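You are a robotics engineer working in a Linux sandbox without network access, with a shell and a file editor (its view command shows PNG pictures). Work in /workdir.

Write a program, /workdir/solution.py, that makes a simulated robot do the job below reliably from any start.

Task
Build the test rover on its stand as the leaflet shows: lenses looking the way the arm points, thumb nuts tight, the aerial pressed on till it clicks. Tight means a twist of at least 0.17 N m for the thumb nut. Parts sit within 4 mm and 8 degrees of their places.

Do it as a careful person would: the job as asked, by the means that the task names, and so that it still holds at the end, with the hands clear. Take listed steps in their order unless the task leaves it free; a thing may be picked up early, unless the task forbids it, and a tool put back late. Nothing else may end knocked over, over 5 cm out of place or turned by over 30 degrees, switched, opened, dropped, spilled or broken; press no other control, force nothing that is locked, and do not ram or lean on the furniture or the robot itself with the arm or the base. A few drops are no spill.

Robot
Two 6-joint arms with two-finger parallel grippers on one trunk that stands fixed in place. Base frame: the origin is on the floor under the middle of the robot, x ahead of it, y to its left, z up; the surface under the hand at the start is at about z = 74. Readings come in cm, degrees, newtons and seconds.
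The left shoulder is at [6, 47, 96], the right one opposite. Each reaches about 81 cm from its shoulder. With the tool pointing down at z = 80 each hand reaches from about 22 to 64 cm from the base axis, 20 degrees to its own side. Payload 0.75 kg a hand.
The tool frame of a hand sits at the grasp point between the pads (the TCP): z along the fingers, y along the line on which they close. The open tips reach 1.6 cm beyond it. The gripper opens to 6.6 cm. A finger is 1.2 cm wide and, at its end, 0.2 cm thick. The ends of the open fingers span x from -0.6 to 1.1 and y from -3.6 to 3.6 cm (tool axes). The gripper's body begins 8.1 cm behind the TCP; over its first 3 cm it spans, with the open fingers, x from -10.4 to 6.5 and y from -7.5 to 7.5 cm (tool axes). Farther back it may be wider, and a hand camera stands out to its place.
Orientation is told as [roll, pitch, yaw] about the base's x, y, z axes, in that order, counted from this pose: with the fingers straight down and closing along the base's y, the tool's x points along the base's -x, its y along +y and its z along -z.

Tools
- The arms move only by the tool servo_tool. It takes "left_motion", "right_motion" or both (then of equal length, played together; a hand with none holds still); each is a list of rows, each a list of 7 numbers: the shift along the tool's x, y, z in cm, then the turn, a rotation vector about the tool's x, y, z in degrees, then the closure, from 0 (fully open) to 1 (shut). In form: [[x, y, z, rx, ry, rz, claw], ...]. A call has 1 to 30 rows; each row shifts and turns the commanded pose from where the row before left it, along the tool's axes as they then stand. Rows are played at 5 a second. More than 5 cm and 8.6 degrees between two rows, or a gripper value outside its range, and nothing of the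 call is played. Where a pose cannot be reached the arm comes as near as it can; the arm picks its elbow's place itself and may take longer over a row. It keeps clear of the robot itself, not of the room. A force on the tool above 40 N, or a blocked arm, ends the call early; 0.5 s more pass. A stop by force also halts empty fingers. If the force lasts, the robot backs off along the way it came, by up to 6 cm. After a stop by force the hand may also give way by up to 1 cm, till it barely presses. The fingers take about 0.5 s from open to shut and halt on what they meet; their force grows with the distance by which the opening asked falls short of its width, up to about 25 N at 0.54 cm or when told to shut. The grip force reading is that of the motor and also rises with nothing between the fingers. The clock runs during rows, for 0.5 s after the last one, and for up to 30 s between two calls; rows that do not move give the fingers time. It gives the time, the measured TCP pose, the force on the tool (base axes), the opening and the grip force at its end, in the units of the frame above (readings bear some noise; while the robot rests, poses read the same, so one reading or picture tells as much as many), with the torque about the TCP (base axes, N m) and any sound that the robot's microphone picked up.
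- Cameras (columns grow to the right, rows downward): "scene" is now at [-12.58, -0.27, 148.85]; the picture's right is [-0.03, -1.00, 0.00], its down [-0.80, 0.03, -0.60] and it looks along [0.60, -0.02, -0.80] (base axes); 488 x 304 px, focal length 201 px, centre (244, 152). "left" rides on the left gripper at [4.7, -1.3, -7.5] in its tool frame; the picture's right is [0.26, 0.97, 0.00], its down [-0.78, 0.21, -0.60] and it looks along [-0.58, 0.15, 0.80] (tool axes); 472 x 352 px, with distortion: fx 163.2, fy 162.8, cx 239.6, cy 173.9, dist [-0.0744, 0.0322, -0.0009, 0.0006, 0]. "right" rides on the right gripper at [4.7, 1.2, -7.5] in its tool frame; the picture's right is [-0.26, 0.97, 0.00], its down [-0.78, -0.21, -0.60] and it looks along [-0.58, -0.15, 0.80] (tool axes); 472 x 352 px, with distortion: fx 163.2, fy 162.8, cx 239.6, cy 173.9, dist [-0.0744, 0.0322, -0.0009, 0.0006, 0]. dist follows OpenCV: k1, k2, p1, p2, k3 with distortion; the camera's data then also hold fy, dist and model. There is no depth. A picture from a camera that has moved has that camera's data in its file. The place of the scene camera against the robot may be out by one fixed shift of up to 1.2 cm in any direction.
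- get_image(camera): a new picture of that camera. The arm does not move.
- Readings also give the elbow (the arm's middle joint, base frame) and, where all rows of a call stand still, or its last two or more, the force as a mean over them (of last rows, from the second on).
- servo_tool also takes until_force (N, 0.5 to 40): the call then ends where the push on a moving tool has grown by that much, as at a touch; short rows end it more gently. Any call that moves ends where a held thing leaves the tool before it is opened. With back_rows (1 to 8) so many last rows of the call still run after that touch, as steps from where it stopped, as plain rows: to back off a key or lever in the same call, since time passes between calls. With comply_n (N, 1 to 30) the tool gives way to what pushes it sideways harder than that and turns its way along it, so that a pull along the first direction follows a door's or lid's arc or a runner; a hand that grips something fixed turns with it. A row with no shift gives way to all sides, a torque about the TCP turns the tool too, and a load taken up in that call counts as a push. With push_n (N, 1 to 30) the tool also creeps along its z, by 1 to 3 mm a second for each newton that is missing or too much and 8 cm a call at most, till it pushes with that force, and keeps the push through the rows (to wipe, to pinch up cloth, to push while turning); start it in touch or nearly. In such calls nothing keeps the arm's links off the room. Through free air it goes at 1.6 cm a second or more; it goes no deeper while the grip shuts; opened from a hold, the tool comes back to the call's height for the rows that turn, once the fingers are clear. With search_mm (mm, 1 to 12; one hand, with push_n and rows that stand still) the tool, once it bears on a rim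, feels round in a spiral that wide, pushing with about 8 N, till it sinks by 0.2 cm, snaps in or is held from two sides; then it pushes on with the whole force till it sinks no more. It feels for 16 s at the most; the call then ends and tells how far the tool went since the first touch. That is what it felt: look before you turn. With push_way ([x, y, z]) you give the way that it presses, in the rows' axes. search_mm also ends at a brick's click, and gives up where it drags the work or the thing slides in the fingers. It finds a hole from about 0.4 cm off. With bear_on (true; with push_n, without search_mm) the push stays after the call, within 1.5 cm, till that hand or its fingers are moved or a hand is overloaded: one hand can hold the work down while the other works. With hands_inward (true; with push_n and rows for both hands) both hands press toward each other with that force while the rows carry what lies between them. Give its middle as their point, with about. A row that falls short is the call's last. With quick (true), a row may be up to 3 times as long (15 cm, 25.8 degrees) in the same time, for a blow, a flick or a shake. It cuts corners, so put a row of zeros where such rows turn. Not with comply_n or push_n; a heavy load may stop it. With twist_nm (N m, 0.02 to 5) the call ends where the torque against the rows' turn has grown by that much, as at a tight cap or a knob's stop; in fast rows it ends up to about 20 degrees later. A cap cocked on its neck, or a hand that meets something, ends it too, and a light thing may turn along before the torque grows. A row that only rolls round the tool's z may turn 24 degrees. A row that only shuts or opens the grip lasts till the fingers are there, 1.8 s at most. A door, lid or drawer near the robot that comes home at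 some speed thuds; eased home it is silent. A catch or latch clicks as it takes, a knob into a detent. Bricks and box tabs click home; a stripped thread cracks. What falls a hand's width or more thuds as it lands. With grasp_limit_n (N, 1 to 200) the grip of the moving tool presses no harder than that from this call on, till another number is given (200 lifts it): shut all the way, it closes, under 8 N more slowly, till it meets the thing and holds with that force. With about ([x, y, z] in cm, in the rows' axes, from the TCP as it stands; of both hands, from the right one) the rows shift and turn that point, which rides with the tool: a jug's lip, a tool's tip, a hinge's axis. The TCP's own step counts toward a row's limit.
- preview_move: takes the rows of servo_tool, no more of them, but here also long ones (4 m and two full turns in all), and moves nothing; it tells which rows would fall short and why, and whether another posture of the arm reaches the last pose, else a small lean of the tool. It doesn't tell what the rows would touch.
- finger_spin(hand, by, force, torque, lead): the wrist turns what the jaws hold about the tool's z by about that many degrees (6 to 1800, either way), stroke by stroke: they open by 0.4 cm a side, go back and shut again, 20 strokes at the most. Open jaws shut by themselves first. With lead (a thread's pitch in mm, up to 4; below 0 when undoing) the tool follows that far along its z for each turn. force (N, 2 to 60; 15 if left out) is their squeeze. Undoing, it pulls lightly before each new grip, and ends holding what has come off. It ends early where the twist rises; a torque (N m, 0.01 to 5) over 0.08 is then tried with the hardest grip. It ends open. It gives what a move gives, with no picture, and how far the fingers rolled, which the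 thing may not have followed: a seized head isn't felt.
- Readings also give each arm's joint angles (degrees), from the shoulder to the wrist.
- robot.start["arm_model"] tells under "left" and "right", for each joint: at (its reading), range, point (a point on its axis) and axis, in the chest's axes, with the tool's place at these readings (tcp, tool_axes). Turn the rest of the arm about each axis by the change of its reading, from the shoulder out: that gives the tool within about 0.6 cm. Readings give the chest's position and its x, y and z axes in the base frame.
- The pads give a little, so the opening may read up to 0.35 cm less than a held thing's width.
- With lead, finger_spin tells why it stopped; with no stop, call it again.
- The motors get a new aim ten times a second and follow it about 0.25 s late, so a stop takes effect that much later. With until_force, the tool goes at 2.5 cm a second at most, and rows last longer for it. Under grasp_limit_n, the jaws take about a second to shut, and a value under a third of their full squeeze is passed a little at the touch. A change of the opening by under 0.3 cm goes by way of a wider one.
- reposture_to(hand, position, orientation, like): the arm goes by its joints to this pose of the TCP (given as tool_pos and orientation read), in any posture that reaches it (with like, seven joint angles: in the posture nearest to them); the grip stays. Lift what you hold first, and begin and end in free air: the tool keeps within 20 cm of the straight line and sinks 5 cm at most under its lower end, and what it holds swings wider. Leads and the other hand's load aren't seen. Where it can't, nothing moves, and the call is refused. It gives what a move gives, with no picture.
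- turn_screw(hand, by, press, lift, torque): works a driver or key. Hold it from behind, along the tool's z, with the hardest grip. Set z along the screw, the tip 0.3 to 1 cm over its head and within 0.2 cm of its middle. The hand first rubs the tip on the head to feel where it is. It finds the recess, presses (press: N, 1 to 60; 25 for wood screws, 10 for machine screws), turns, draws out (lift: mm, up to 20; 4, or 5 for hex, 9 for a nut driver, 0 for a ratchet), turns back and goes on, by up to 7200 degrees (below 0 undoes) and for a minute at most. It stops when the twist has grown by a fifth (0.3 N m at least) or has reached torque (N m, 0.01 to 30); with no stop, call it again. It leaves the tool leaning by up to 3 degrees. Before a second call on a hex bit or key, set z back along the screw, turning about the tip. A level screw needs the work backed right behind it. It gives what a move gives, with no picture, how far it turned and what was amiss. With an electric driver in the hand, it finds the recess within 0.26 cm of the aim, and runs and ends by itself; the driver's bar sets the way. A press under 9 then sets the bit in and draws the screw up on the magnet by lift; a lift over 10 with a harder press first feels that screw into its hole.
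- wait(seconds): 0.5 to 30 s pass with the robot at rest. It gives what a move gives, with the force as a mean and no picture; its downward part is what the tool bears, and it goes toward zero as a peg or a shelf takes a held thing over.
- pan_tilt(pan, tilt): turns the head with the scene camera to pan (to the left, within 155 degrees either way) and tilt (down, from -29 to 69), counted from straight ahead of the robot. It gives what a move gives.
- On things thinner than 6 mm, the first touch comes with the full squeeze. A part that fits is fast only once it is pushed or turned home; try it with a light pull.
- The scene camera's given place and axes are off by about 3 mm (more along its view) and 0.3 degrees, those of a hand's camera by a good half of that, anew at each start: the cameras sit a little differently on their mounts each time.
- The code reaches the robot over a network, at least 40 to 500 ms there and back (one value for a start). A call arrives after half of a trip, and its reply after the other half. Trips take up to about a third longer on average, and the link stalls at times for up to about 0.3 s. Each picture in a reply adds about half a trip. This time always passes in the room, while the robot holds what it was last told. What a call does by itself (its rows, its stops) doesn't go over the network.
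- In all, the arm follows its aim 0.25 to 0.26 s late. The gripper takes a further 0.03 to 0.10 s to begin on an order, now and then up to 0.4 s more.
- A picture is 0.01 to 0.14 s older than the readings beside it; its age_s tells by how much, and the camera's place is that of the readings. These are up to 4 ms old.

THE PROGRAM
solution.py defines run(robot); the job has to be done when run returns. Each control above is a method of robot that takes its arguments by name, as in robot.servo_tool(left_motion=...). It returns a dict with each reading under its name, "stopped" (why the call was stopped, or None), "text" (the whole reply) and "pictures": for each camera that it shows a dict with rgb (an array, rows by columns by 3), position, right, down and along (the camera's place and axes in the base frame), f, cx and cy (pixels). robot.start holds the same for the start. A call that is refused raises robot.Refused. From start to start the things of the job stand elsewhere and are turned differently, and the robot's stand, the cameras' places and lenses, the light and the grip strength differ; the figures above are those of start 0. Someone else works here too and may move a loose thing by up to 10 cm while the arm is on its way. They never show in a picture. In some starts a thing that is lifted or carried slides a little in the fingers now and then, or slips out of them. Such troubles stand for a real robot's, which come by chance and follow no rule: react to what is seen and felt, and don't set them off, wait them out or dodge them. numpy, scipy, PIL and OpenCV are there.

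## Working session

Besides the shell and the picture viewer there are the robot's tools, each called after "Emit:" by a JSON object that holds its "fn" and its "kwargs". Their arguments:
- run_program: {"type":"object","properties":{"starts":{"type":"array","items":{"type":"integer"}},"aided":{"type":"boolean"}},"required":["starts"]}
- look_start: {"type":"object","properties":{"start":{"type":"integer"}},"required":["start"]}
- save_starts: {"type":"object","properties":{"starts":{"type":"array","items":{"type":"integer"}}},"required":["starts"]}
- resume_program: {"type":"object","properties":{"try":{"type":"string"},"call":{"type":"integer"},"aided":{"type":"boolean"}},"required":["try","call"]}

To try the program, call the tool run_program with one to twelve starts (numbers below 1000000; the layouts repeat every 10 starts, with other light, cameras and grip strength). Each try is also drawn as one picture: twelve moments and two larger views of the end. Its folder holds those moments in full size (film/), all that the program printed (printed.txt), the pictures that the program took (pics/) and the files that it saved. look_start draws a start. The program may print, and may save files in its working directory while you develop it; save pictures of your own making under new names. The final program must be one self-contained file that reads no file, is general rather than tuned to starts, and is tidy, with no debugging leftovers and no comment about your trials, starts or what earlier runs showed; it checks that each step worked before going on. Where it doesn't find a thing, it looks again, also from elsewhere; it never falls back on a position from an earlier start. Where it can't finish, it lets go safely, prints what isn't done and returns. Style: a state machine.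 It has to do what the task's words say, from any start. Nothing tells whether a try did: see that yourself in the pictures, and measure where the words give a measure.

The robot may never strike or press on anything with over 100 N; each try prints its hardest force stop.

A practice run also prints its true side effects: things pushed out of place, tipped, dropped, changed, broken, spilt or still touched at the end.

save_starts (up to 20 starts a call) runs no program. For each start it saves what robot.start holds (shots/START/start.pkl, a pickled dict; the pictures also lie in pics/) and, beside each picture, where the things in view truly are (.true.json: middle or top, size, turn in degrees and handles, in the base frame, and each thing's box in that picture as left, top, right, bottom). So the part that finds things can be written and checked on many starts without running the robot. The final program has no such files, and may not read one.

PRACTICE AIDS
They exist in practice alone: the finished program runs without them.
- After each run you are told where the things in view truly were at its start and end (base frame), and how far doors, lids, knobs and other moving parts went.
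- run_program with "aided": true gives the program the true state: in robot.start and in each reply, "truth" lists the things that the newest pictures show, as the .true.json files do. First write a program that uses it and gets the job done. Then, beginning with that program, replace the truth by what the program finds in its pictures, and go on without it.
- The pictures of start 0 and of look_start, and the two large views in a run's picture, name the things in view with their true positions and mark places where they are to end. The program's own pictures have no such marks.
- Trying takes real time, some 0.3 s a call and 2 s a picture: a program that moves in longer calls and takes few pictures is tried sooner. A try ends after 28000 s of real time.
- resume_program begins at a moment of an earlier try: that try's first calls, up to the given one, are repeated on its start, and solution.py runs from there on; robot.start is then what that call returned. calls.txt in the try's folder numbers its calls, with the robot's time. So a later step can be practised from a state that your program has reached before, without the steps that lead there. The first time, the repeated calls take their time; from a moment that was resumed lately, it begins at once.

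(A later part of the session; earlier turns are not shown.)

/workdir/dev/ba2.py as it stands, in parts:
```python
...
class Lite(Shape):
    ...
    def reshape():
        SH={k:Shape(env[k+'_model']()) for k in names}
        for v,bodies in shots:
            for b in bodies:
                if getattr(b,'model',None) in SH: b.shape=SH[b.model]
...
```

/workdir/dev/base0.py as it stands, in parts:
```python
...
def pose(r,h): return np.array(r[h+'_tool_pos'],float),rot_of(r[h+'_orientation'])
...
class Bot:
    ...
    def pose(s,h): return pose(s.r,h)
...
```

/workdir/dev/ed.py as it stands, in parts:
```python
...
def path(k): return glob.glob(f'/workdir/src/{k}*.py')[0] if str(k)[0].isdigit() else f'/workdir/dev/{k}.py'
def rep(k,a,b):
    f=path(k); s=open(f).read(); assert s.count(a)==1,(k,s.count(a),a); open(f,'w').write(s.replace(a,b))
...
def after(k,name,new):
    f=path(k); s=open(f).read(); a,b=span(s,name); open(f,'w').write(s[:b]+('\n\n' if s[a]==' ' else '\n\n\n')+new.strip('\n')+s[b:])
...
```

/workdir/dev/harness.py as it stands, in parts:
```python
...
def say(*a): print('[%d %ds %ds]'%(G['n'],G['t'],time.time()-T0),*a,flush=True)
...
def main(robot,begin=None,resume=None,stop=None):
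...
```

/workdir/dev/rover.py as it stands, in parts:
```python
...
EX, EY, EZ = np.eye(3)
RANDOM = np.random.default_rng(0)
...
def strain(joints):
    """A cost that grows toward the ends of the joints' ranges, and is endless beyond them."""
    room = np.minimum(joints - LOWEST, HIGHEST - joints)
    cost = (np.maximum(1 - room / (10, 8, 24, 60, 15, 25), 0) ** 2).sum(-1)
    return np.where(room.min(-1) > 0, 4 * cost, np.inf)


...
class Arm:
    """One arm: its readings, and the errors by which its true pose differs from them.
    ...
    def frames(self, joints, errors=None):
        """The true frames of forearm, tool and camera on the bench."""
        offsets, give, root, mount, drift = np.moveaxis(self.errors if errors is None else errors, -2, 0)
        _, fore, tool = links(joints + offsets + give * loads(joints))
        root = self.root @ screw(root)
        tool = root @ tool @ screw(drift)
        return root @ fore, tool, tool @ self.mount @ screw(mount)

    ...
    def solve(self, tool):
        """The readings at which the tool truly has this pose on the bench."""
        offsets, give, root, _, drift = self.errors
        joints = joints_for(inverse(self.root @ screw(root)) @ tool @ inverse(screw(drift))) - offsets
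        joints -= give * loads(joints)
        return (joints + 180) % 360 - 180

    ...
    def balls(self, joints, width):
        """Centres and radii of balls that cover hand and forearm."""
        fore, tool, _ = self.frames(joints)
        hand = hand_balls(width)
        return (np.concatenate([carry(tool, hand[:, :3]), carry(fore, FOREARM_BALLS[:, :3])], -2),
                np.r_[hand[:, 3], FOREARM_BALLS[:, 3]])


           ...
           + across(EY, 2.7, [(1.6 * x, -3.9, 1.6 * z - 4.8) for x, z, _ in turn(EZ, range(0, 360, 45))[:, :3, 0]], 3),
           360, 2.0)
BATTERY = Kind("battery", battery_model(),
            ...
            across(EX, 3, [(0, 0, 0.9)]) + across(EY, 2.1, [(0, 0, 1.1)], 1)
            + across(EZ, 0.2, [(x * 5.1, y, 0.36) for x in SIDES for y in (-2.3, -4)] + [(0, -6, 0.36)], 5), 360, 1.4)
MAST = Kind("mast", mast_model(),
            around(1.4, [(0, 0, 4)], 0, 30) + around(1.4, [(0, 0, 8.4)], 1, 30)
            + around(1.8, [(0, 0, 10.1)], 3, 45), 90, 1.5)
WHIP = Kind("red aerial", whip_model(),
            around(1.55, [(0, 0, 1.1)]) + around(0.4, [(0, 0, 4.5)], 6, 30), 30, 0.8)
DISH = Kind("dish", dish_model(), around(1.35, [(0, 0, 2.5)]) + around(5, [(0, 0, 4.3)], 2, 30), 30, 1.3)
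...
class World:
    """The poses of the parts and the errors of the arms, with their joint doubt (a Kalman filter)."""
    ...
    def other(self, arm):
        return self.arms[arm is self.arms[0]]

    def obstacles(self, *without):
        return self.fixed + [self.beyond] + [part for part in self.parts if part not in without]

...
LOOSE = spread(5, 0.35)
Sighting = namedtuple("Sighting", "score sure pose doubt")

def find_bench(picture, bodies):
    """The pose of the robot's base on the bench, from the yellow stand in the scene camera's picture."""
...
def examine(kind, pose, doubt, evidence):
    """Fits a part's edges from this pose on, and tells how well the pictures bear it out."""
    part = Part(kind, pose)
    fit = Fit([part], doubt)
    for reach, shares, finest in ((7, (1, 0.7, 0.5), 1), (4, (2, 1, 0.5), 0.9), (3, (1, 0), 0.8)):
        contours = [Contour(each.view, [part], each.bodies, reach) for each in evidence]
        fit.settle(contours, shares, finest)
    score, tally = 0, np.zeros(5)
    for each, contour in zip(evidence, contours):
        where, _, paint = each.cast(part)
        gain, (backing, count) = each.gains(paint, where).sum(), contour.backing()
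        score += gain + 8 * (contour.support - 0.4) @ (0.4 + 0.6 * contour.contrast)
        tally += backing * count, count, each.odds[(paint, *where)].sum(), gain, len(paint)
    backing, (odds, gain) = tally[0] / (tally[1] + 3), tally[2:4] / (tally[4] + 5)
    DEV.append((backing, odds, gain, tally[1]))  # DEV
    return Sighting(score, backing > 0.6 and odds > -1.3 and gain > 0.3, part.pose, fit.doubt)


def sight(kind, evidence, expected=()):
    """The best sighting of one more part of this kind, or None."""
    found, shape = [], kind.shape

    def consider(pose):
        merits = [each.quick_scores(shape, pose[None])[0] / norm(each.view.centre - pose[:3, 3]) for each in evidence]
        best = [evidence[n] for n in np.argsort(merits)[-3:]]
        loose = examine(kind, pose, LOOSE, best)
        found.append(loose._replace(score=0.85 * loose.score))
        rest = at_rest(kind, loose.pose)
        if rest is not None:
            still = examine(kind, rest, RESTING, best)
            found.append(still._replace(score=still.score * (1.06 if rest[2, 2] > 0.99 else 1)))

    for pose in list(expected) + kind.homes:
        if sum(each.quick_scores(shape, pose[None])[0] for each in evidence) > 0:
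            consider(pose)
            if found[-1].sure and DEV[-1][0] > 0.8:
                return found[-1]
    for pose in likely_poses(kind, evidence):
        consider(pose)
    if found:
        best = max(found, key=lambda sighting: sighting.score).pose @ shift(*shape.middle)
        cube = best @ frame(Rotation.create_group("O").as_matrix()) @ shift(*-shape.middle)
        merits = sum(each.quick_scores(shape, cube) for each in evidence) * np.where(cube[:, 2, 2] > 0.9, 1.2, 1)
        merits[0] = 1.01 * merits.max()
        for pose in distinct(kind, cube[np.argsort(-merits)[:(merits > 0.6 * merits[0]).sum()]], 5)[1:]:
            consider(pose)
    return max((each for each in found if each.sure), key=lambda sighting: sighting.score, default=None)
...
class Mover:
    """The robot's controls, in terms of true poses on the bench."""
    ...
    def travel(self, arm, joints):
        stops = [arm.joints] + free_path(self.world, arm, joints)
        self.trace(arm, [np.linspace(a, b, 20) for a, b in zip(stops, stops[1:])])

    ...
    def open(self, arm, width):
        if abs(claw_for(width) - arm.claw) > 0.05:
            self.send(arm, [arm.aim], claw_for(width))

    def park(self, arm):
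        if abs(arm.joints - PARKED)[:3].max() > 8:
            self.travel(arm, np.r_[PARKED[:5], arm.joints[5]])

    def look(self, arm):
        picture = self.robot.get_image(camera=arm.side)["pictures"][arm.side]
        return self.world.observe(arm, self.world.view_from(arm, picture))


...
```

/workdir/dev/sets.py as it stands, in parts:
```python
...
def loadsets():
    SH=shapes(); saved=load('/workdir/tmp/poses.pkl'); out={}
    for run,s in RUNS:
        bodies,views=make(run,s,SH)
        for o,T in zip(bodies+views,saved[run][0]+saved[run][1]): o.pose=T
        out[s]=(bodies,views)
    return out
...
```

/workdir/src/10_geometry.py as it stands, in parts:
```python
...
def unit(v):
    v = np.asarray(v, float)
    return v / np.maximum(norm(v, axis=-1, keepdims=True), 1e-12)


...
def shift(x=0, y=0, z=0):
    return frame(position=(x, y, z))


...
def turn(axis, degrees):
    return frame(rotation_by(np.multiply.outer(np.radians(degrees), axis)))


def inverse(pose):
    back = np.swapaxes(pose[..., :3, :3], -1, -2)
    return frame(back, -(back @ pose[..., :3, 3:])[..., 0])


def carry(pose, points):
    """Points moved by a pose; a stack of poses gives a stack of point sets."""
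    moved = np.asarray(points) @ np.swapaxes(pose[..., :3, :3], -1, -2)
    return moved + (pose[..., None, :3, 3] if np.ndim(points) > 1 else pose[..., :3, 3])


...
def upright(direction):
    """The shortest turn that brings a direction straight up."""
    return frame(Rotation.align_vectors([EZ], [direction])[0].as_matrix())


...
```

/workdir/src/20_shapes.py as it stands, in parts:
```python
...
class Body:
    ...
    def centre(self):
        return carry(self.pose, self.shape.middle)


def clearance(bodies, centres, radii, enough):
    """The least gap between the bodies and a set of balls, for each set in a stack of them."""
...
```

```bash
cd /workdir && cat src/75_move.py src/80_build.py dev/harness.py dev/build.py dev/ed.py dev/lg dev/see.py solution.py
```

```text
# ---------------------------------------------------------------- moving

class Dropped(Trouble):
    """The part has left the fingers."""


def claw_for(width):
    return float(np.clip(0.988 - width / 6.76, 0, 1))


class Mover:
    """The robot's controls, in terms of true poses on the bench."""

    def __init__(self, robot, world):
        self.robot, self.world, self.reply = robot, world, None

    def call(self, control, **arguments):
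        self.reply = getattr(self.robot, control)(**arguments)
        for arm in self.world.arms:
            arm.read(self.reply)
        self.world.follow_hands()

    def send(self, arm, aims, claws=None, **options):
        """Takes the arm's aim through these joint angles, a row for each."""
        aims, rows = np.vstack([arm.aim, aims]), []
        claws = np.broadcast_to(arm.claw if claws is None else claws, len(aims) - 1)
        poses = links(aims)[2]
        for step, claw in zip(inverse(poses[:-1]) @ poses[1:], claws):
            twist = twist_between(np.eye(4), step, np.zeros(3))
            count = 1 + int(max(norm(twist[3:]) / 4.9, np.degrees(norm(twist[:3])) / 8.5))
            rows += [np.r_[twist[3:] @ rotation_by(twist[:3] * n / count) / count, np.degrees(twist[:3]) / count,
                           claw].tolist() for n in range(count)]
        for first in range(0, len(rows), 30):
            self.call("servo_tool", **{arm.side + "_motion": rows[first:first + 30]}, **options)
            arm.aim, arm.claw = aims[-1], claws[-1]
            if self.reply["stopped"]:
                arm.aim = arm.joints
                if not options:
                    raise Trouble(self.reply["stopped"])
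                break

    def trace(self, arm, paths, pace=1.0, free=True):
        """Follows paths of joint angles one after the other, easing into and out of each."""
        joints = [arm.joints[None]]
        for path in paths:
            poses = links(path)[2]
            lengths = np.r_[0, np.maximum(norm(np.diff(poses[:, :3, 3], axis=0), axis=1) / 4,
                                          angle_between(poses[1:], poses[:-1]) / 8).cumsum()] / pace
            speeds = np.ones(int(lengths[-1]) + 2)
            speeds[[0, -1]] = 0.4
            marks = speeds.cumsum() * lengths[-1] / speeds.sum()
            joints.append(np.transpose([np.interp(marks, lengths, column) for column in path.T]))
        joints = np.vstack(joints)
        changes = joints[1:] - joints[np.maximum(np.arange(len(joints) - 1) - 1, 0)]
        changes[-1] = joints[-1] - paths[-1][len(paths[-1]) // 2]
        self.send(arm, arm.aim_for(joints[1:], changes))
        if free:
            arm.learn_bias(changes[-1])

    def travel(self, arm, joints):
        stops = [arm.joints] + free_path(self.world, arm, joints)
        self.trace(arm, [np.linspace(a, b, 20) for a, b in zip(stops, stops[1:])])

    def slide(self, arm, tool, pace=0.3, free=True):
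        """Moves the tool along a straight line."""
        start = arm.tool
        twists = np.outer(np.linspace(0, 1, 10), twist_between(start, tool, start[:3, 3]))
        path = arm.solve(screw(twists, start[:3, 3]) @ start)
        if abs(np.diff(path, axis=0)).max() > 25:
            raise Trouble("out of reach")
        self.trace(arm, [np.clip(path, LOWEST - 5, HIGHEST + 3)], pace, free)

    def nudge(self, arm, tool, point, within):
        """Corrects a small error, sparing those joints that would have to turn back."""
        weights = 1 / np.r_[np.radians((1.2, 1.2, 1)), within * np.ones(3)]
        gearing = weights[:, None] * arm.sway(1, point)[:, :6]
        slack = np.maximum(np.r_[FRICTION - arm.lean, FRICTION + arm.lean], 0)
        matrix = np.vstack([np.hstack([gearing, -gearing]), np.diag(0.3 + slack * np.tile((12, 3, 3, 2, 2, 0.3), 2))])
        forth, back = nnls(matrix, np.r_[weights * twist_between(arm.tool, tool, point), 0 * slack])[0].reshape(2, 6)
        before = arm.joints
        self.send(arm, [arm.aim_for(before + forth - back, forth - back)])
        arm.learn_bias(np.where((arm.joints - before) * (forth - back) > 0, arm.joints - before, 0))

    def trim(self, arm, tool, point, within, tries=4):
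        """Nudges till a point that rides with the tool is near enough to where it should be."""
        for _ in range(tries):
            if norm(twist_between(tool, arm.tool, point)[3:] / within) < 1:
                break
            self.nudge(arm, tool, point, within)

    def wiggle(self, arm, radius, turns=3):
        """Lets the wrist lead the tool round in a spiral, out and back in."""
        angles = np.arange(1, 6 * turns + 1) * np.pi / 3
        sizes = np.degrees(radius / HAND) * np.sin(angles / turns / 2) ** 2
        swing = np.zeros((len(angles), 6))
        swing[:, 3] = sizes * np.cos(angles) / max(np.sin(np.radians(arm.joints[4])), 0.4)
        swing[:, 4] = sizes * np.sin(angles)
        swing[:, 5] = 2 * sizes * np.sin(1.5 * angles)
        self.send(arm, arm.aim + swing)

    def open(self, arm, width):
        if abs(claw_for(width) - arm.claw) > 0.05:
            self.send(arm, [arm.aim], claw_for(width))

    def park(self, arm):
        if abs(arm.joints - PARKED)[:3].max() > 8:
            self.travel(arm, np.r_[PARKED[:5], arm.joints[5]])

    def look(self, arm):
        picture = self.robot.get_image(camera=arm.side)["pictures"][arm.side]
        return self.world.observe(arm, self.world.view_from(arm, picture))


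# ---------------------------------------------------------------- the state machine

IN_HAND = spread((2, 3, 3), (0.15, 0.08, 0.15))
NUDGED = spread((0.3, 0.3, 0.7), (0.1, 0.1, 0.02))
FINE = np.array([0.04, 0.04, 0.25])


class Builder:
    """Each state is a method that does one step and gives the next state."""

    def __init__(self, robot):
        self.robot, self.world, self.mover = robot, None, None
        self.job = self.part = self.route = None
        self.shunned, self.failures = [], Counter()

    def run(self, state):
        while state:
            state = state()

    # ---- bookkeeping

    @property
    def fitted(self):
        return sorted((part for part in self.world.parts if part.job), key=lambda part: part.kind is not CHASSIS)

    def seat(self, job):
        base = next((part.pose for part in self.fitted if part.kind is job.onto), np.eye(4))
        return base @ shift(job.x, job.y, job.z) @ turn(EZ, job.yaw)

    def nearest_seat(self, pose):
        seats = self.seat(self.job) @ self.job.kind.twins
        return seats[angle_between(seats, pose).argmin()]

    def open_jobs(self):
        done = [part.job for part in self.fitted]
        return next(filter(None, ([job for job in step if job not in done] for step in LEAFLET)), [])

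    def planner(self, part, job):
        return Planner(self.world, part, self.seat(job) @ job.kind.twins, self.shunned)

    # ---- states

    def choose(self):
        jobs, self.shunned = self.open_jobs(), []
        if not jobs:
            return self.finish
        options = [(part, job) for job in jobs for part in self.world.parts if part.kind is job.kind and not part.job]
        self.part, self.job = min(options, key=lambda option: self.planner(*option).route(0)[0])
        return self.plan

    def plan(self):
        _, self.route = self.planner(self.part, self.job).route()
        if not self.route:
            raise Trouble("no way to bring it there")
        if not self.world.holder(self.part):
            return self.pick
        return {SEAT: self.fit, REST: self.set_down, AIR: self.hand_over}[self.route[0].station.role]

    def pick(self):
        arm = self.route[0].arm
        self.mover.park(self.world.other(arm))
        self.take(self.route[0])
        self.mover.slide(arm, shift(z=lift_for(self.world, self.part, self.part.pose)) @ arm.tool)
        self.mover.look(arm)
        return self.plan

    def hand_over(self):
        (giver, _, _, station), stage = self.route[:2]
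        self.mover.park(stage.arm)
        self.mover.travel(giver, giver.solve(station.pose @ giver.grip))
        self.mover.look(giver)
        self.take(stage)
        self.mover.open(giver, giver.width + PLAY + 0.3)
        self.mover.slide(giver, giver.tool @ shift(z=-STAND_OFF))
        self.mover.park(giver)
        self.mover.look(stage.arm)
        return self.plan

    def set_down(self):
        arm, _, _, station = self.route[0]
        self.lower(arm, lambda: station.pose, 0)
        self.release(arm)
        return self.plan

    def fit(self):
        arm, _, _, station = self.route[0]
        self.lower(arm, lambda: self.nearest_seat(station.pose), self.part.kind.depth)
        self.part.job = self.job
        self.release(arm)
        return self.choose

    def finish(self):
        for arm in self.world.arms:
            self.mover.park(arm)

    # ---- handling

    def opening(self, tool, width):
        """The widest opening for which there is room on the way to a grip."""
        widths = np.minimum(width + np.array([PLAY, 1.7, 2.4, 3.4]), WIDE_OPEN)
        tools = tool @ frame(position=np.outer((0, -1.5, -3, -STAND_OFF), EZ))
        gaps = hand_gaps(self.world.obstacles(self.part), tools[:, None], widths, 0.8).min(0)
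        return widths[gaps > gaps[0] - 0.05][-1]

    def take(self, stage):
        arm, part, mover = stage.arm, self.part, self.mover
        giver = self.world.holder(part)
        mover.open(arm, stage.width + 1.5 if giver else self.opening(part.pose @ stage.grip, stage.width))
        mover.travel(arm, arm.solve(part.pose @ stage.grip @ shift(z=-STAND_OFF)))
        mover.look(arm)
        mover.slide(arm, part.pose @ stage.grip @ shift(z=-2.8))
        mover.look(arm)
        tool = part.pose @ stage.grip
        mover.slide(arm, tool, 0.2)
        mover.trim(arm, tool, tool[:3, 3], 0.15)
        mover.send(arm, [arm.aim] * 5, np.r_[np.linspace(arm.claw, claw_for(stage.width - 0.4), 4)[1:], 1, 1])
        if abs(arm.width - stage.width + 0.15) > 0.45:
            raise Trouble("the grip missed")
        if giver:
            giver.part = None
        arm.part, arm.grip = part, inverse(part.pose) @ arm.tool
        off = twist_between(np.eye(4), inverse(stage.grip) @ arm.grip, np.zeros(3))
        arm.grip = stage.grip @ screw(off * (0, 1, 0, 1, 0, 1))
        self.world.restart(part, IN_HAND)

    def lower(self, arm, target, depth):
        """Brings the held part over its target, which may move with each picture, and down into it."""
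        part, mover = self.part, self.mover

        def tool_at(height):
            return shift(z=height) @ target() @ arm.grip

        def height():
            return (part.pose - target())[2, 3]

        mover.travel(arm, arm.solve(tool_at(max(lift_for(self.world, part, target()), depth + 2))))
        for _ in range(3):
            self.world.loosen([part], IN_HAND / 4)
            mover.look(arm)
            mover.slide(arm, tool_at(depth + 1.1))
            mover.look(arm)
            mover.nudge(arm, tool_at(depth + 0.7), target()[:3, 3], FINE)
            mover.trim(arm, tool_at(depth + 0.35), target()[:3, 3], FINE, 6)
            mover.slide(arm, tool_at(depth - 0.7), 0.1, free=False)
            if depth and height() > depth - 0.3:
                mover.wiggle(arm, 0.3)
            mover.slide(arm, tool_at(-0.8), 0.15, free=False)
            if height() > 0.2:
                mover.wiggle(arm, 0.45, 4)
            self.world.loosen([part], IN_HAND / 4)
            self.world.loosen(self.fitted, NUDGED)
            mover.look(arm)
            if height() < 0.25:
                return
            mover.slide(arm, tool_at(depth + 2))
        raise Trouble("it does not go in")

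    def release(self, arm):
        part, mover = self.part, self.mover
        arm.part = None
        self.world.restart(part, spread(2, 0.15))
        self.world.loosen(self.fitted, NUDGED)
        mover.send(arm, [arm.aim_for(arm.joints, 0)])
        mover.open(arm, self.opening(arm.tool, arm.width + 0.2))
        mover.slide(arm, arm.tool @ shift(z=-STAND_OFF))
        mover.look(arm)
# development wrapper: logging, truth-based finding, checkpoints
import sys,os,pickle,time,json,glob,traceback; sys.path.insert(0,'/workdir/dev')
from rover import *
import rover
np.set_printoptions(precision=2,suppress=True,linewidth=220)
K={'rover chassis':CHASSIS,'wheel leg':LEG,'rover battery':BATTERY,'rover computer':COMPUTER,'rover deck':DECK,'solar wing':WING,'camera mast':MAST,'camera head':HEAD,'dish aerial':DISH,'coring arm':CORER}
KINDS={k.name:k for k in list(K.values())+[NUT,WHIP]}
T0=time.time(); G={'n':0,'pic':0,'truth':None,'B':None,'t':0}; LOG=[]
def say(*a): print('[%d %ds %ds]'%(G['n'],G['t'],time.time()-T0),*a,flush=True)
class Spy:
    def __init__(s,r): s.r=r; s.start=r.start; s.Refused=r.Refused
    def __getattr__(s,k):
        def f(**a):
            r=getattr(s.r,k)(**a); G['n']+=1; G['t']=r.get('time',G['t'])
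            if r.get('truth'): G['truth']=r['truth']
            if k=='get_image': G['last']=r['pictures'][a['camera']]
            if r.get('stopped'): say('STOPPED',r['stopped'])
            odd=[l for l in r['text'].split('\n') if l and not l.startswith(('left_','right_','time','chest','head pan','left joints','right joints','truth','stops so far','stopped in'))]
            if odd and k!='get_image': say('TEXT',odd)
            return r
        return f
def tw(a,b,p): t=twist_between(a,b,p); return np.r_[np.degrees(t[:3]).round(1),t[3:]]
def true_of(part):
    c=[t for t in G['truth'] or [] if K.get(t['name']) is part.kind]
    if not c or G['B'] is None: return ''
    p=carry(G['B'],part.centre); t=min(c,key=lambda t:norm(t['centre']-p))
    return 'est-true %s yaw %.0f/%.0f tilt %.0f/%.0f'%(p-t['centre'],np.degrees(np.arctan2(part.pose[1,0],part.pose[0,0])),t['yaw'],np.degrees(np.arccos(min(1,part.pose[2,2]))),t['tilt'])
def wrap(cls,name):
    def deco(f):
        old=getattr(cls,name); setattr(cls,name,lambda s,*a,**k:f(old,s,*a,**k))
    return deco
@wrap(Mover,'send')
def _(old,s,arm,aims,*a,**k):
    q0,a0=arm.joints,arm.aim
    try: return old(s,arm,aims,*a,**k)
    finally: LOG.append(dict(n=G['n'],side=arm.side,q0=q0,a0=a0,aims=np.array(aims),q=arm.joints,held=arm.part and arm.part.name,by=sys._getframe(2).f_code.co_name,F=s.reply[arm.side+'_contact_force'],M=s.reply[arm.side+'_moment']))
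def force(s,arm): return 'F%s M%s'%(np.round(s.reply[arm.side+'_contact_force']).astype(int),np.array(s.reply[arm.side+'_moment']))
for nm in('slide','nudge'):
    def f(old,s,arm,tool,*a,nm=nm,**k):
        r=old(s,arm,tool,*a,**k); say('   ',nm,arm.side[0],'err',tw(tool,arm.tool,a[0] if nm=='nudge' else tool[:3,3]),force(s,arm),seat_err()); return r
    wrap(Mover,nm)(f)
def seat_err():
    b=G['builder']
    if not b.part or not b.job: return ''
    e=tw(b.nearest_seat(b.part.pose),b.part.pose,b.part.pose[:3,3]); return 'seat%s'%e if norm(e[3:5])<2 else ''
@wrap(Mover,'wiggle')
def _(old,s,arm,*a): old(s,arm,*a); say('    wiggle',a,force(s,arm),seat_err())
@wrap(Mover,'travel')
def _(old,s,arm,q): old(s,arm,q); say('    travel',arm.side,q.round().astype(int),'dq',arm.joints-q)
OBSERVE=World.observe
@wrap(World,'observe')
def _(old,s,arm,view):
    b=G.get('builder'); part=b and b.part; p0=view.pose; q0=part and part.pose; c=old(s,arm,view); G['pic']+=1
    say('    look',G['pic'],arm.side,'none' if c is None else '%.2f'%c.backing()[0],'cam %.1f %.2f'%(angle_between(p0,view.pose),norm(p0[:3,3]-view.centre)),
        *(['%.2f/%d'%c.backing(part),'moved',tw(q0,part.pose,part.centre),true_of(part)] if part and c and part in c.bodies else []))
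    pickle.dump(dict(pic=G['last'],side=arm.side,pose=view.pose,prior=p0,open=np.packbits(view.open),tool=arm.tool,width=arm.width,n=G['n'],truth=G['truth'],B=G['B'],focus=part and part in s.parts and s.parts.index(part),
        parts=[(p.name,p.pose,bool(s.holder(p)),p.job is not None) for p in s.parts]),open('p%03d.pkl'%G['pic'],'wb'))
    return c
@wrap(Planner,'route')
def _(old,s,most=3):
    t=time.time(); c,r=old(s,most)
    if most: say('  route %.1f (%.1fs)'%(c,time.time()-t),[(x.arm.side,float(x.width),'HERE SEAT REST AIR'.split()[x.station.role],'tilt %.0f'%np.degrees(np.arccos(-(x.station.pose@x.grip)[2,2]))) for x in r])
    return c,r
class P(pickle.Pickler):
    def persistent_id(s,o):
        if isinstance(o,Spy): return ('robot',)
        if isinstance(o,Kind): return ('kind',o.name)
        if isinstance(o,Shape): return ('shape',next((k for k,v in KINDS.items() if v.shape is o),None))
class U(pickle.Unpickler):
    def persistent_load(s,i): return G.get('robot') if i[0]=='robot' else KINDS[i[1]] if i[0]=='kind' else i[1] and KINDS[i[1]].shape
def restore(f):
    b,state,g=U(open(f,'rb')).load(); G.update(g); w=World([]); b.world.fixed,b.world.beyond=w.fixed,w.beyond; G['builder']=b
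    for o in b.world.parts+[b]:
        if o.job: o.job=min((j for st in LEAFLET for j in st if j.kind is o.job.kind),key=lambda j:abs(j.x-o.job.x)+abs(j.y-o.job.y))
    return b,getattr(b,state)
def watch(b):
    for nm in 'survey choose find plan pick hand_over set_down fit tighten check recover finish'.split():
        if hasattr(Builder,nm):
            def f(old,s,*a,nm=nm):
                if s.world and not a: P(open('ck_%04d_%s.pkl'%(G['n'],nm),'wb')).dump((s,nm,{k:G[k] for k in('n','pic','B')}))
                say(nm.upper(),s.part and s.part.name,s.job and s.job[2:4],*a)
                if G.get('stop') and G['stop'](s,nm): return None
                r=old(s,*a)
                if nm=='fit' and s.part.job: say('  SEATED?',s.part.name,tw(s.nearest_seat(s.part.pose),s.part.pose,s.part.pose[:3,3]))
                return r
            wrap(Builder,nm)(f)
def truth_of(s):
    seen={}
    for c in ['scene','left','right']:
        for t in json.load(open(f'/workdir/shots/{s%10}/pics/000_{c}.true.json'))['things']: seen[(t['name'],tuple(t['centre']))]=t
    return list(seen.values())
def bench_of(s):
    d=[t for t in truth_of(s) if t['name']=='rover deck'][0]['centre']; return shift(d[0]-4.5,d[1]+34,75)
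def world_of(s,start):
    Bi=inverse(bench_of(s)); w=World([Arm(h,start,Bi) for h in('left','right')])
    for t in truth_of(s):
        k=K[t['name']]; w.add(Part(k,Bi@shift(*t['centre'])@turn(EZ,t['yaw'])@turn(EY,t['tilt'])@shift(*-k.shape.middle)),RESTING); w.parts[-1].odd=t['tilt']>0
    return w
def main(robot,begin=None,resume=None,stop=None):
    G['robot']=spy=Spy(robot); G['stop']=stop; s=int(os.getcwd().split('start')[-1].split('_')[0]); G['B']=bench_of(s); G['s']=s
    watch(None)
    try:
        if resume: b,state=restore(resume)
        else: G['builder']=b=Builder(spy); state=None
        if begin: state=begin(b) or state
        b.run(state or b.survey)
    except Exception: print(traceback.format_exc()[-1500:])
    pickle.dump(LOG,open('moves.pkl','wb')); say('END cpu %.0f'%time.process_time()); print(' '*G.get('pad',3000))
def by_truth(b):
    b.world=world_of(G['s'],b.robot.start); b.mover=Mover(b.robot,b.world)
    for a in b.world.arms: b.mover.look(a)
    return b.choose
import glob,sys,re
s=''.join(open(f).read() for f in sorted(glob.glob('/workdir/src/[0-9]*.py')))
open('/workdir/dev/rover.py','w').write(s)
import glob,re
def path(k): return glob.glob(f'/workdir/src/{k}*.py')[0] if str(k)[0].isdigit() else f'/workdir/dev/{k}.py'
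def rep(k,a,b):
    f=path(k); s=open(f).read(); assert s.count(a)==1,(k,s.count(a),a); open(f,'w').write(s.replace(a,b))
def span(s,name):
    lo=0
    for nm in name.split('.'):
        m=re.compile(r'^( *)(def|class) '+nm+r'\b',re.M).search(s,lo); assert m,name; lo=m.start()
    ind=len(m.group(1)); e=re.compile(r'\n\s*\n(?= {0,%d}\S)|\n(?= {0,%d}\S)|\n*\Z'%(ind,ind)).search(s,m.end())
    return lo,e.start()
def fn(k,name,new):
    f=path(k); s=open(f).read(); a,b=span(s,name); new=new.strip('\n')
    open(f,'w').write(s[:a]+new+s[b:] if new else s[:a].rstrip('\n')+s[b:])
def after(k,name,new):
    f=path(k); s=open(f).read(); a,b=span(s,name); open(f,'w').write(s[:b]+('\n\n' if s[a]==' ' else '\n\n\n')+new.strip('\n')+s[b:])
if __name__=='__main__':
    import sys
    for n in sys.argv[1:]:
        for f in sorted(glob.glob('/workdir/src/*.py')):
            s=open(f).read()
            try: a,b=span(s,n); print(s[a:b])
            except AssertionError: pass
#!/bin/bash
# lg run from to
d=$(ls -d /workdir/runs/${1%%s*}*start${1##*s} | tail -1)
awk -v a=$2 -v b=$3 '{n=substr($1,2)+0} /^\[/ && n>=a && n<=b' $d/printed.txt | sed -E 's/^\[([0-9]+) [0-9]+s [0-9]+s\]/\1/; s/ +/ /g; s/\[ /[/g; s/ \]/]/g; s/([ [-])0\.([0-9])/\1.\2/g' | cut -c1-${4:-170}
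# see.py run ids... [c=half] [d=0] [S=scale] [n=cols] [N=size] [at=x,y,z] [top=rows]
from dv import *
KINDS={k.name:k for k in vars(rover).copy().values() if isinstance(k,Kind)}
def rundir(r): return r if '/' in r else sorted(glob.glob('/workdir/runs/*start'+r[1:]) if r[0]=='s' else glob.glob('/workdir/runs/'+r+'*'))[-1]
W=World([])
def pic(run,i):
    d=load('%s/p%03d.pkl'%(run,i)); v=View(d['pic'],d['pose']); v.open=np.unpackbits(d['open']).reshape(v.open.shape); v.d=d
    return v,[Part(KINDS[p[0]],p[1]) for p in d['parts']]
if __name__=='__main__':
    o=dict(a.split('=') for a in sys.argv if '=' in a); a=[a for a in sys.argv[1:] if '=' not in a]; run=rundir(a[0]); ims=[]
    for i in a[1:]:
        if ':' in i: r,i=i.split(':'); run=rundir(r)
        v,parts=pic(run,int(i)); f=v.d['focus']; crop=None
        if 'c' in o: crop=(eval(o['at']) if 'at' in o else carry(parts[f].pose,eval(o['lp'])) if 'lp' in o else parts[f].centre,float(o['c']),int(o.get('N',400)))
        S=float(o.get('S',1.5)) if not crop else min(8,crop[2]/(2*crop[1]*v.focal/v.project(np.array(crop[0],float))[1]))
        im=overlay(v,W.fixed+parts,S=S,crop=crop,dots=o.get('d')!='0')
        if not crop: im=im[:int(S*int(o.get('top',260)))].copy()
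        ims.append(lab(im,i))
    sheet(ims,min(len(ims),int(o.get('n',4 if 'c' in o else 2))))
import sys; sys.path.insert(0,'/workdir/dev')
from harness import *
def test(b):
    by_truth(b); w,m=b.world,b.mover; rng=np.random.default_rng(G['s']); log=[]; P={}
    for a in w.arms: m.park(a)
    for a,sg,r in zip(w.arms,(-1,1),(48,58)):
        T=turn(EZ,sg*20)@shift(r,0,0)@turn(EY,160)@turn(EZ,rng.uniform(-90,90))
        m.travel(a,joints_for(T)); P[a.side]=links(a.aim)[2]
    def go(tag,j,d,n=1,rest=0):
        rows={}
        for h in P:
            rows[h+'_motion']=R=[]
            for k in range(n):
                T=links(joints_for(P[h])+np.eye(6)[j]*d/n)[2]; t=twist_between(np.eye(4),inverse(P[h])@T,np.zeros(3)); P[h]=T
                R.append(np.r_[t[3:],np.degrees(t[:3]),0].tolist())
            R+=[[0]*7]*rest
        r=b.robot.servo_tool(**rows); log.append((tag,d,dict(P),{k:v for k,v in r.items() if k not in('pictures','text')}))
    for i in range(4): go('rest',0,0,10)
    for i in range(14): go('spin1',5,1)
    for i in range(3): go('rest',0,0)
    for i in range(10): go('spin.1',5,.1)
    for i in range(8): go('spin1+rest',5,1,1,3)
    for i in range(6): go('spin8',5,-8)
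    for i in range(3): go('rest',0,0)
    for j in (4,3):
        for s in(1,-1):
            for i in range(14): go('ramp%d'%j,j,.12*s)
        for i in range(5): go('alt%d'%j,j,.8); go('alt%d'%j,j,0); go('alt%d'%j,j,-.8); go('alt%d'%j,j,0)
    for j in (1,2):
        for i in range(5): go('alt%d'%j,j,-.5); go('alt%d'%j,j,.5)
    pickle.dump(log,open('log.pkl','wb')); return lambda:None
def run(robot): main(robot,test)
```

```bash
cd /workdir && cat dev/dv.py dev/sets.py dev/col.py; ls runs tmp
```

```text
import sys,glob,pickle,json,time; sys.path.insert(0,'/workdir/dev')
import build
from rover import *
import rover
if os.path.exists("/workdir/tmp/a.png") and "runs" not in os.getcwd(): os.remove("/workdir/tmp/a.png")
np.set_printoptions(precision=2,suppress=True,linewidth=200)
R0=np.diag([-1.,1.,-1.])
def load(f): return pickle.load(open(f,'rb'))
def sheet(ims,cols,out='/workdir/tmp/a.png'):
    H=max(i.shape[0] for i in ims);W=max(i.shape[1] for i in ims)
    ims=[cv2.copyMakeBorder(i,0,H-i.shape[0],0,W-i.shape[1],0) for i in ims]
    while len(ims)%cols: ims.append(np.zeros_like(ims[0]))
    cv2.imwrite(out,np.vstack([np.hstack(ims[i:i+cols]) for i in range(0,len(ims),cols)]))
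def lab(im,t): cv2.putText(im,str(t),(5,18),0,0.55,(0,255,255),1); return im
def gam(im,g=0.75): return (255*(im/255.)**g).astype(np.uint8)
def campose(p):
    U,_,V=np.linalg.svd(np.array([p['right'],p['down'],p['along']]).T); return frame(U@V,p['position'])
def toolpose(r,h): return frame(Rotation.from_euler('xyz',r[h+'_orientation'],degrees=True).as_matrix()@R0,r[h+'_tool_pos'])
def truth_of(s):
    seen={}
    for c in ['scene','left','right']:
        for t in json.load(open(f'/workdir/shots/{s%10}/pics/000_{c}.true.json'))['things']: seen[(t['name'],tuple(t['centre']))]=t
    return list(seen.values())
def bench_of(s):
    d=[t for t in truth_of(s) if t['name']=='rover deck'][0]['centre']; return shift(d[0]-4.5,d[1]+34,75)
KIND={'rover chassis':'chassis','wheel leg':'leg','rover battery':'battery','rover computer':'computer','rover deck':'deck','solar wing':'wing','camera mast':'mast','camera head':'head','dish aerial':'dish','coring arm':'arm'}
def overlay(view,bodies,scenery=(),S=2,crop=None,dots=True):
    im=cv2.resize(gam(view.rgb[:,:,::-1]),None,fx=S,fy=S,interpolation=cv2.INTER_CUBIC)
    if bodies and dots:
        c=Contour(view,bodies,scenery,3,spacing=2); 
        if len(c.pixels):
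            c.match(0*c.contrast,0.8)
            for p,w in zip((c.pixels+.5)*S-.5,c.support): cv2.circle(im,tuple(np.rint(p*8).astype(int)),6,(0,255,0) if w>.5 else (255,0,255),-1,cv2.LINE_AA,3)
    if crop is not None:
        p,d=view.project(np.array(crop[0],float)); h=crop[1]*view.focal/d*S; p=(p+.5)*S; N=crop[2]
        im=cv2.warpAffine(im,np.array([[N/2/h,0,N/2-p[0]*N/2/h],[0,N/2/h,N/2-p[1]*N/2/h]]),(N,N))
    return im

def match(c,blur):
    P,m,pull=c.gearing(); e,w=c.match(m,blur); return P,e,w,pull
from dv import *
FIX=['table','stand','rack','holders']
def shapes(): return {k[:-6]:Shape(v()) for k,v in list(vars(rover).items()) if k.endswith('_model')}
def make(run,s,SH):
    B=bench_of(s); Bi=inverse(B); bodies=[Body(k,SH[k],np.eye(4)) for k in FIX]
    for t in truth_of(s):
        k=KIND[t['name']]; b=Body(k,SH[k],None)
        b.alts=[Bi@shift(*t['centre'])@turn(EZ,t['yaw']+y)@turn(EY,g*t['tilt'])@shift(*-SH[k].middle) for g in (1,-1) for y in ((0,180) if k=='leg' else range(0,360,10))] if t['tilt'] else None
        b.pose=Bi@shift(*t['centre'])@turn(EZ,t['yaw'])@shift(*-SH[k].middle); b.truth=t; bodies.append(b)
    bodies.append(Body('whip',SH['whip'],shift(-17,-8,.6)))
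    views=[]
    for f in sorted(glob.glob(f'/workdir/runs/{run}/v*.pkl')):
        d=load(f); C=campose(d['pic']); v=View(d['pic'],Bi@C); v.read=v.pose.copy(); v.name=f.split('/')[-1][1:-4]; v.r=d['r']; v.cam=d['cam']
        if d['cam']!='scene': v.hide_fingers(inverse(toolpose(d['r'],d['cam']))@C,d['r'][d['cam']+'_gripper_width'],6)
        views.append(v)
    return bodies,views
RUNS=[('007_start1',1),('010_start58',58),('010_start43',43)]
def coarse(v,bodies,scen):
    c=Contour(v,bodies,scen,26,spacing=7); P,e,w,pull=c.match(8)
    J=-np.cross(P-v.centre,pull); S=cv2.GaussianBlur(c.strength.astype(np.float32),(25,1),4)*10
    g=np.radians(np.arange(-7,7.1,1)); G=np.array(list(itertools.product(g,g,g)))
    i=np.clip(np.rint((G@J.T+26)*2).astype(int),0,S.shape[1]-1)
    sc=(np.log(np.minimum(S,1)+.2)[np.arange(len(P)),i]*(.2+c.contrast)).sum(1); v.pose=screw(np.r_[G[sc.argmax()],0,0,0],v.centre)@v.pose
if __name__=='__main__':
    SH=shapes(); out={}
    for run,s in RUNS:
        bodies,views=make(run,s,SH); sure=[b for b in bodies if getattr(b,'alts',None) is None]; t=time.time()
        for v in views:
            if v.cam!='scene': coarse(v,sure,sure)
            for reach,bl in((10,(4,4,3,3,2)),(6,(2,1.5,1.5,1,1))):
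                c=Contour(v,sure,sure,reach); adjust([c],{v:(v.read,spread(4,1))},bl)
            tw=twist_between(v.read,v.pose,v.read[:3,3]); v.q=c.support[c.contrast>.5].mean()
        print(run,(time.time()-t)/len(views),np.array([v.q for v in views]))
        for b in bodies:
            if b not in sure:
                vs=sorted([v for v in views if v.shows(v.project(b.centre)[0])],key=lambda v:norm(v.centre-b.centre))[:5]; sc=[]
                for T in b.alts:
                    b.pose=T; cs=[Contour(v,[b],sure,8) for v in vs]; [c.match(3) for c in cs]; sc.append(np.mean(np.concatenate([c.support[c.contrast>.5] for c in cs])))
                b.pose=b.alts[int(np.argmax(sc))]; print(b.name,max(sc),np.argmax(sc))
        out[run]=([b.pose for b in bodies],[v.pose for v in views])
        if s==58: sheet([lab(overlay(views[i],bodies,S=1.4),views[i].name) for i in (1,14,27,31,38,43)],3)
    pickle.dump(out,open('/workdir/tmp/poses.pkl','wb'))
def loadsets():
    SH=shapes(); saved=load('/workdir/tmp/poses.pkl'); out={}
    for run,s in RUNS:
        bodies,views=make(run,s,SH)
        for o,T in zip(bodies+views,saved[run][0]+saved[run][1]): o.pose=T
        out[s]=(bodies,views)
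    return out
def savesets(S): pickle.dump({run:([b.pose for b in S[s][0]],[v.pose for v in S[s][1]]) for run,s in RUNS},open('/workdir/tmp/poses.pkl','wb'))
from sets import *
import see
def render(v,bodies,step=3):
    px=np.stack(np.meshgrid(np.arange(0,v.size[0],step),np.arange(0,v.size[1],step)),-1); sc=Scene(bodies,v.centre); d,m=sc.cast(v.rays(px.reshape(-1,2))); return px,d.reshape(px.shape[:2]),sc.paint[m].reshape(px.shape[:2]),sc.owner[m].reshape(px.shape[:2])
def samples(v,bodies,ok):
    px,d,p,o=render(v,bodies); k=np.ones((3,3),np.uint8); p8=p.astype(np.uint8); rgb=v.rgb[px[...,1],px[...,0]].astype(float); op=v.open[px[...,1],px[...,0]]>0
    X=v.centre+v.rays(px)*np.minimum(d,500)[...,None]
    m=op&(cv2.erode(p8,k[:2,:2])==cv2.dilate(p8,k[:2,:2]))&(d<50)&np.isin(o,ok)&((p!=TABLE)|(X[...,0]<10))
    if (m&(p==MAT)).sum()<200: return None
    return rgb[m],p[m],np.median(rgb[op&(p==MAT)],0)
if __name__=='__main__':
    out=[]; t=time.time()
    for s,(bodies,views) in loadsets().items():
        for v in views[::2]:
            if v.cam!='scene': out.append((s,v.cam,samples(v,bodies,range(40))))
    for r in('013_start1','015_start1','015_start2'):
        for i in range(3,len(glob.glob(f'/workdir/runs/{r}/p0*.pkl')),2):
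            v,parts=see.pic('/workdir/runs/'+r,i); B=see.W.fixed+parts; c=Contour(v,B,(),3); c.match(0*c.contrast,.8)
            if c.backing()[0]>.6: out.append((r,v.d['side'],samples(v,B,[n for n,b in enumerate(B) if n==0 or c.backing(b)[0]>.6])))
    import harness
    for f in sorted(glob.glob('/workdir/shots/*/start.pkl')):
        s=int(f.split('/')[-2]); st=load(f); w=harness.world_of(s,st)
        for a in w.arms:
            v=w.view_from(a,st['pictures'][a.side]); c=harness.OBSERVE(w,a,v); B=w.fixed+w.parts
            if c: out.append((s,a.side,samples(v,B,[n for n,b in enumerate(B) if n==0 or c.backing(b)[0]>.6])))
    out=[o for o in out if o[2]]; pickle.dump(out,open('/workdir/tmp/col.pkl','wb')); print(len(out),time.time()-t)
runs:
002_start0
003_start0
004_start0
005_start0
007_start1
009_start43
009_start58
010_start43
010_start58
011_start0
011_start1
011_start43
012_start0
013_start1
014_start0
014_start1
014_start2
014_start4
014_start5
014_start7
015_start1
015_start2
016_start1

tmp:
col.pkl
models_bak1.py
models_rough.py
poses.pkl
poses0.pkl
poses_bak1.pkl
pri.pkl
sol_full.py
```

View /workdir/start0/pics/000_scene.png

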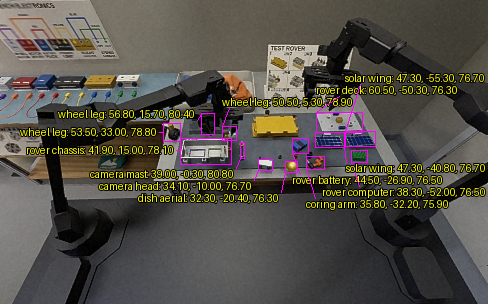

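```bash
cd /workdir/dev && cat > /tmp/e.py <<'EOF'
from ed import *
rep(55,"""           360, 2.0)""","""           360, 2.0, homes=[shift(4 + 0.8 * x, y, 8.27) @ turn(EZ, 90 * x) for x in SIDES for y in (24, 32, 40)])""")
rep(55,"""+ [(0, -6, 0.36)], 5), 360, 1.4)""","""+ [(0, -6, 0.36)], 5),
            360, 1.4, homes=[shift(-5.72, y, 1.6) @ turn(EZ, -90) for y in (-24.5, -39)])""")
rep(55,"3, 45), 90, 1.5)","3, 45), 90, 1.5, homes=[shift(-17, 16)])")
rep(55,"6, 30), 30, 0.8)","6, 30), 30, 0.8, homes=[shift(-16.96, -8, 0.47)])")
rep(65,'"score sure pose doubt"','"score sure backing pose doubt"')
rep(65,"gain > 0.3, part.pose","gain > 0.3, backing, part.pose")
rep(65,"DEV[-1][0] > 0.8","found[-1].backing > 0.8")
EOF
python3 /tmp/e.py 2>&1 || PYTHONPATH=. python3 /tmp/e.py
cat > t1.py <<'EOF'
from sets import *
S=loadsets()
for s,(bodies,views) in S.items():
    print(s)
    for i,v in enumerate(views): print(i,v.name,v.centre.round(),(v.centre-v.pose[:3,2]*v.centre[2]/v.pose[2,2]).round()[:2],end=' | ')
    print()
    break
EOF
python3 t1.py
```

```text
Traceback (most recent call last):
  File "/tmp/e.py", line 1, in <module>
    from ed import *
ModuleNotFoundError: No module named 'ed'
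1
0 001_left_chassis [-14.  32.  20.] [-9. 35.] | 1 002_left_rack [-1. 37. 23.] [ 6. 44.] | 2 003_left_arm [-24.  13.  15.] [-20.  16.] | 3 004_left_arm [-35.  12.   9.] [-9. 13.] | 4 005_left_arm [-28.  22.  10.] [-13.   4.] | 5 006_left_arm [-27.   2.   9.] [-19.  21.] | 6 007_right_head [-20.   4.  14.] [ 1. 12.] | 7 008_right_head [-11.  -2.  13.] [-11.  51.] | 8 009_right_stand [ 1. -7. 21.] [-4. -5.] | 9 010_right_stand [-11.  -4.  13.] [20. -6.] | 10 011_right_stand [  1. -18.  14.] [16. 42.] | 11 012_right_small [-27.  -8.  11.] [ 10. -11.] | 12 013_right_small [-16. -19.  13.] [ 3. 26.] | 13 014_right_wing [ -8. -33.  18.] [ -4. -29.] | 14 015_right_wing [-21. -33.  10.] [ 26. -38.] | 15 016_right_wing [-10. -45.  10.] [18. 33.] | 16 017_right_wing [-11. -20.  11.] [ -9. -49.] | 17 018_right_wing [  2. -33.  15.] [-22. -34.] | 18 019_right_deck [  4. -35.  18.] [  3. -38.] | 19 020_right_deck [ -5. -35.  13.] [ 17. -38.] | 20 021_right_deck [  3. -46.  11.] [ 14. -10.] | 21 022_right_deck [  0. -25.  13.] [  9. -43.] | 22 023_right_bat [-20. -34.  17.] [-15. -36.] | 23 024_right_bat [-30. -35.  11.] [ -5. -40.] | 24 025_right_bat [-19. -46.  11.] [-13. -11.] | 25 026_scene [-70.  -5.  73.] [-25. -10.] | 
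```

```bash
cd /workdir/dev && cat > /tmp/e.py <<'EOF'
from ed import *
after(70,'free_path','''
def vantage(world, arm, point, distance, before=()):
    """Joint angles from which the hand's camera has a clear sight of a point, away from places before."""
    directions = unit(EZ + RANDOM.normal(0, (0.45, 0.45, 0), (40, 3)))
    eyes, bodies = point + distance * directions, world.obstacles(arm.part)
    hidden = clearance(bodies, point + directions[:, None] * np.arange(4, distance)[:, None], 0, 1) < 0.5
    costs = 8 * (1 - directions[:, 2]) + 5 * hidden + 4 * np.exp(-cdist(eyes, np.reshape(before, (-1, 3))) / 10).sum(1)
    cameras = np.array([shift(*eye) @ inverse(upright(direction)) for eye, direction in zip(eyes, directions)])
    joints = arm.solve(cameras[:, None] @ turn(EZ, range(0, 360, 20)) @ turn(EX, 158) @ inverse(arm.mount))
    costs = (costs[:, None] + strain(joints) + abs(joints - arm.joints).max(-1) / 40).ravel()
    for goal in joints.reshape(-1, 6)[np.argsort(costs)[:np.isfinite(costs).sum()]]:
        centres, radii = arm.balls(goal, arm.width)
        if arm.part:
            load = carry(arm.frames(goal)[1] @ inverse(arm.grip), arm.part.shape.hull)
            centres, radii = np.vstack([centres, load]), np.r_[radii, np.zeros(len(load))]
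        if clearance(bodies, centres, radii, 3) > 2.5:
            return goal
    return None
''')
EOF
PYTHONPATH=. python3 /tmp/e.py; python3 build.py; cd ..; cat > solution.py <<'EOF'
import sys; sys.path.insert(0,'/workdir/dev')
from harness import *
def test(b):
    st=b.robot.start; w=World([]); base=find_bench(st['pictures']['scene'],w.fixed)
    b.world=w=World([Arm(h,st,base) for h in('left','right')]); b.mover=m=Mover(b.robot,w)
    for a in w.arms: m.look(a)
    for a,sg in zip(w.arms,(1,-1)):
        m.park(w.other(a)); m.open(a,0)
        for x,y in ((-17,10),(7,10),(5,38),(-17,36)):
            q=vantage(w,a,np.array([x,sg*y,1.]),25)
            if q is None: say('no vantage',x,y); continue
            m.travel(a,q); m.look(a)
    return lambda:None
def run(robot): main(robot,test)
EOF
```

```text
(no output)
```

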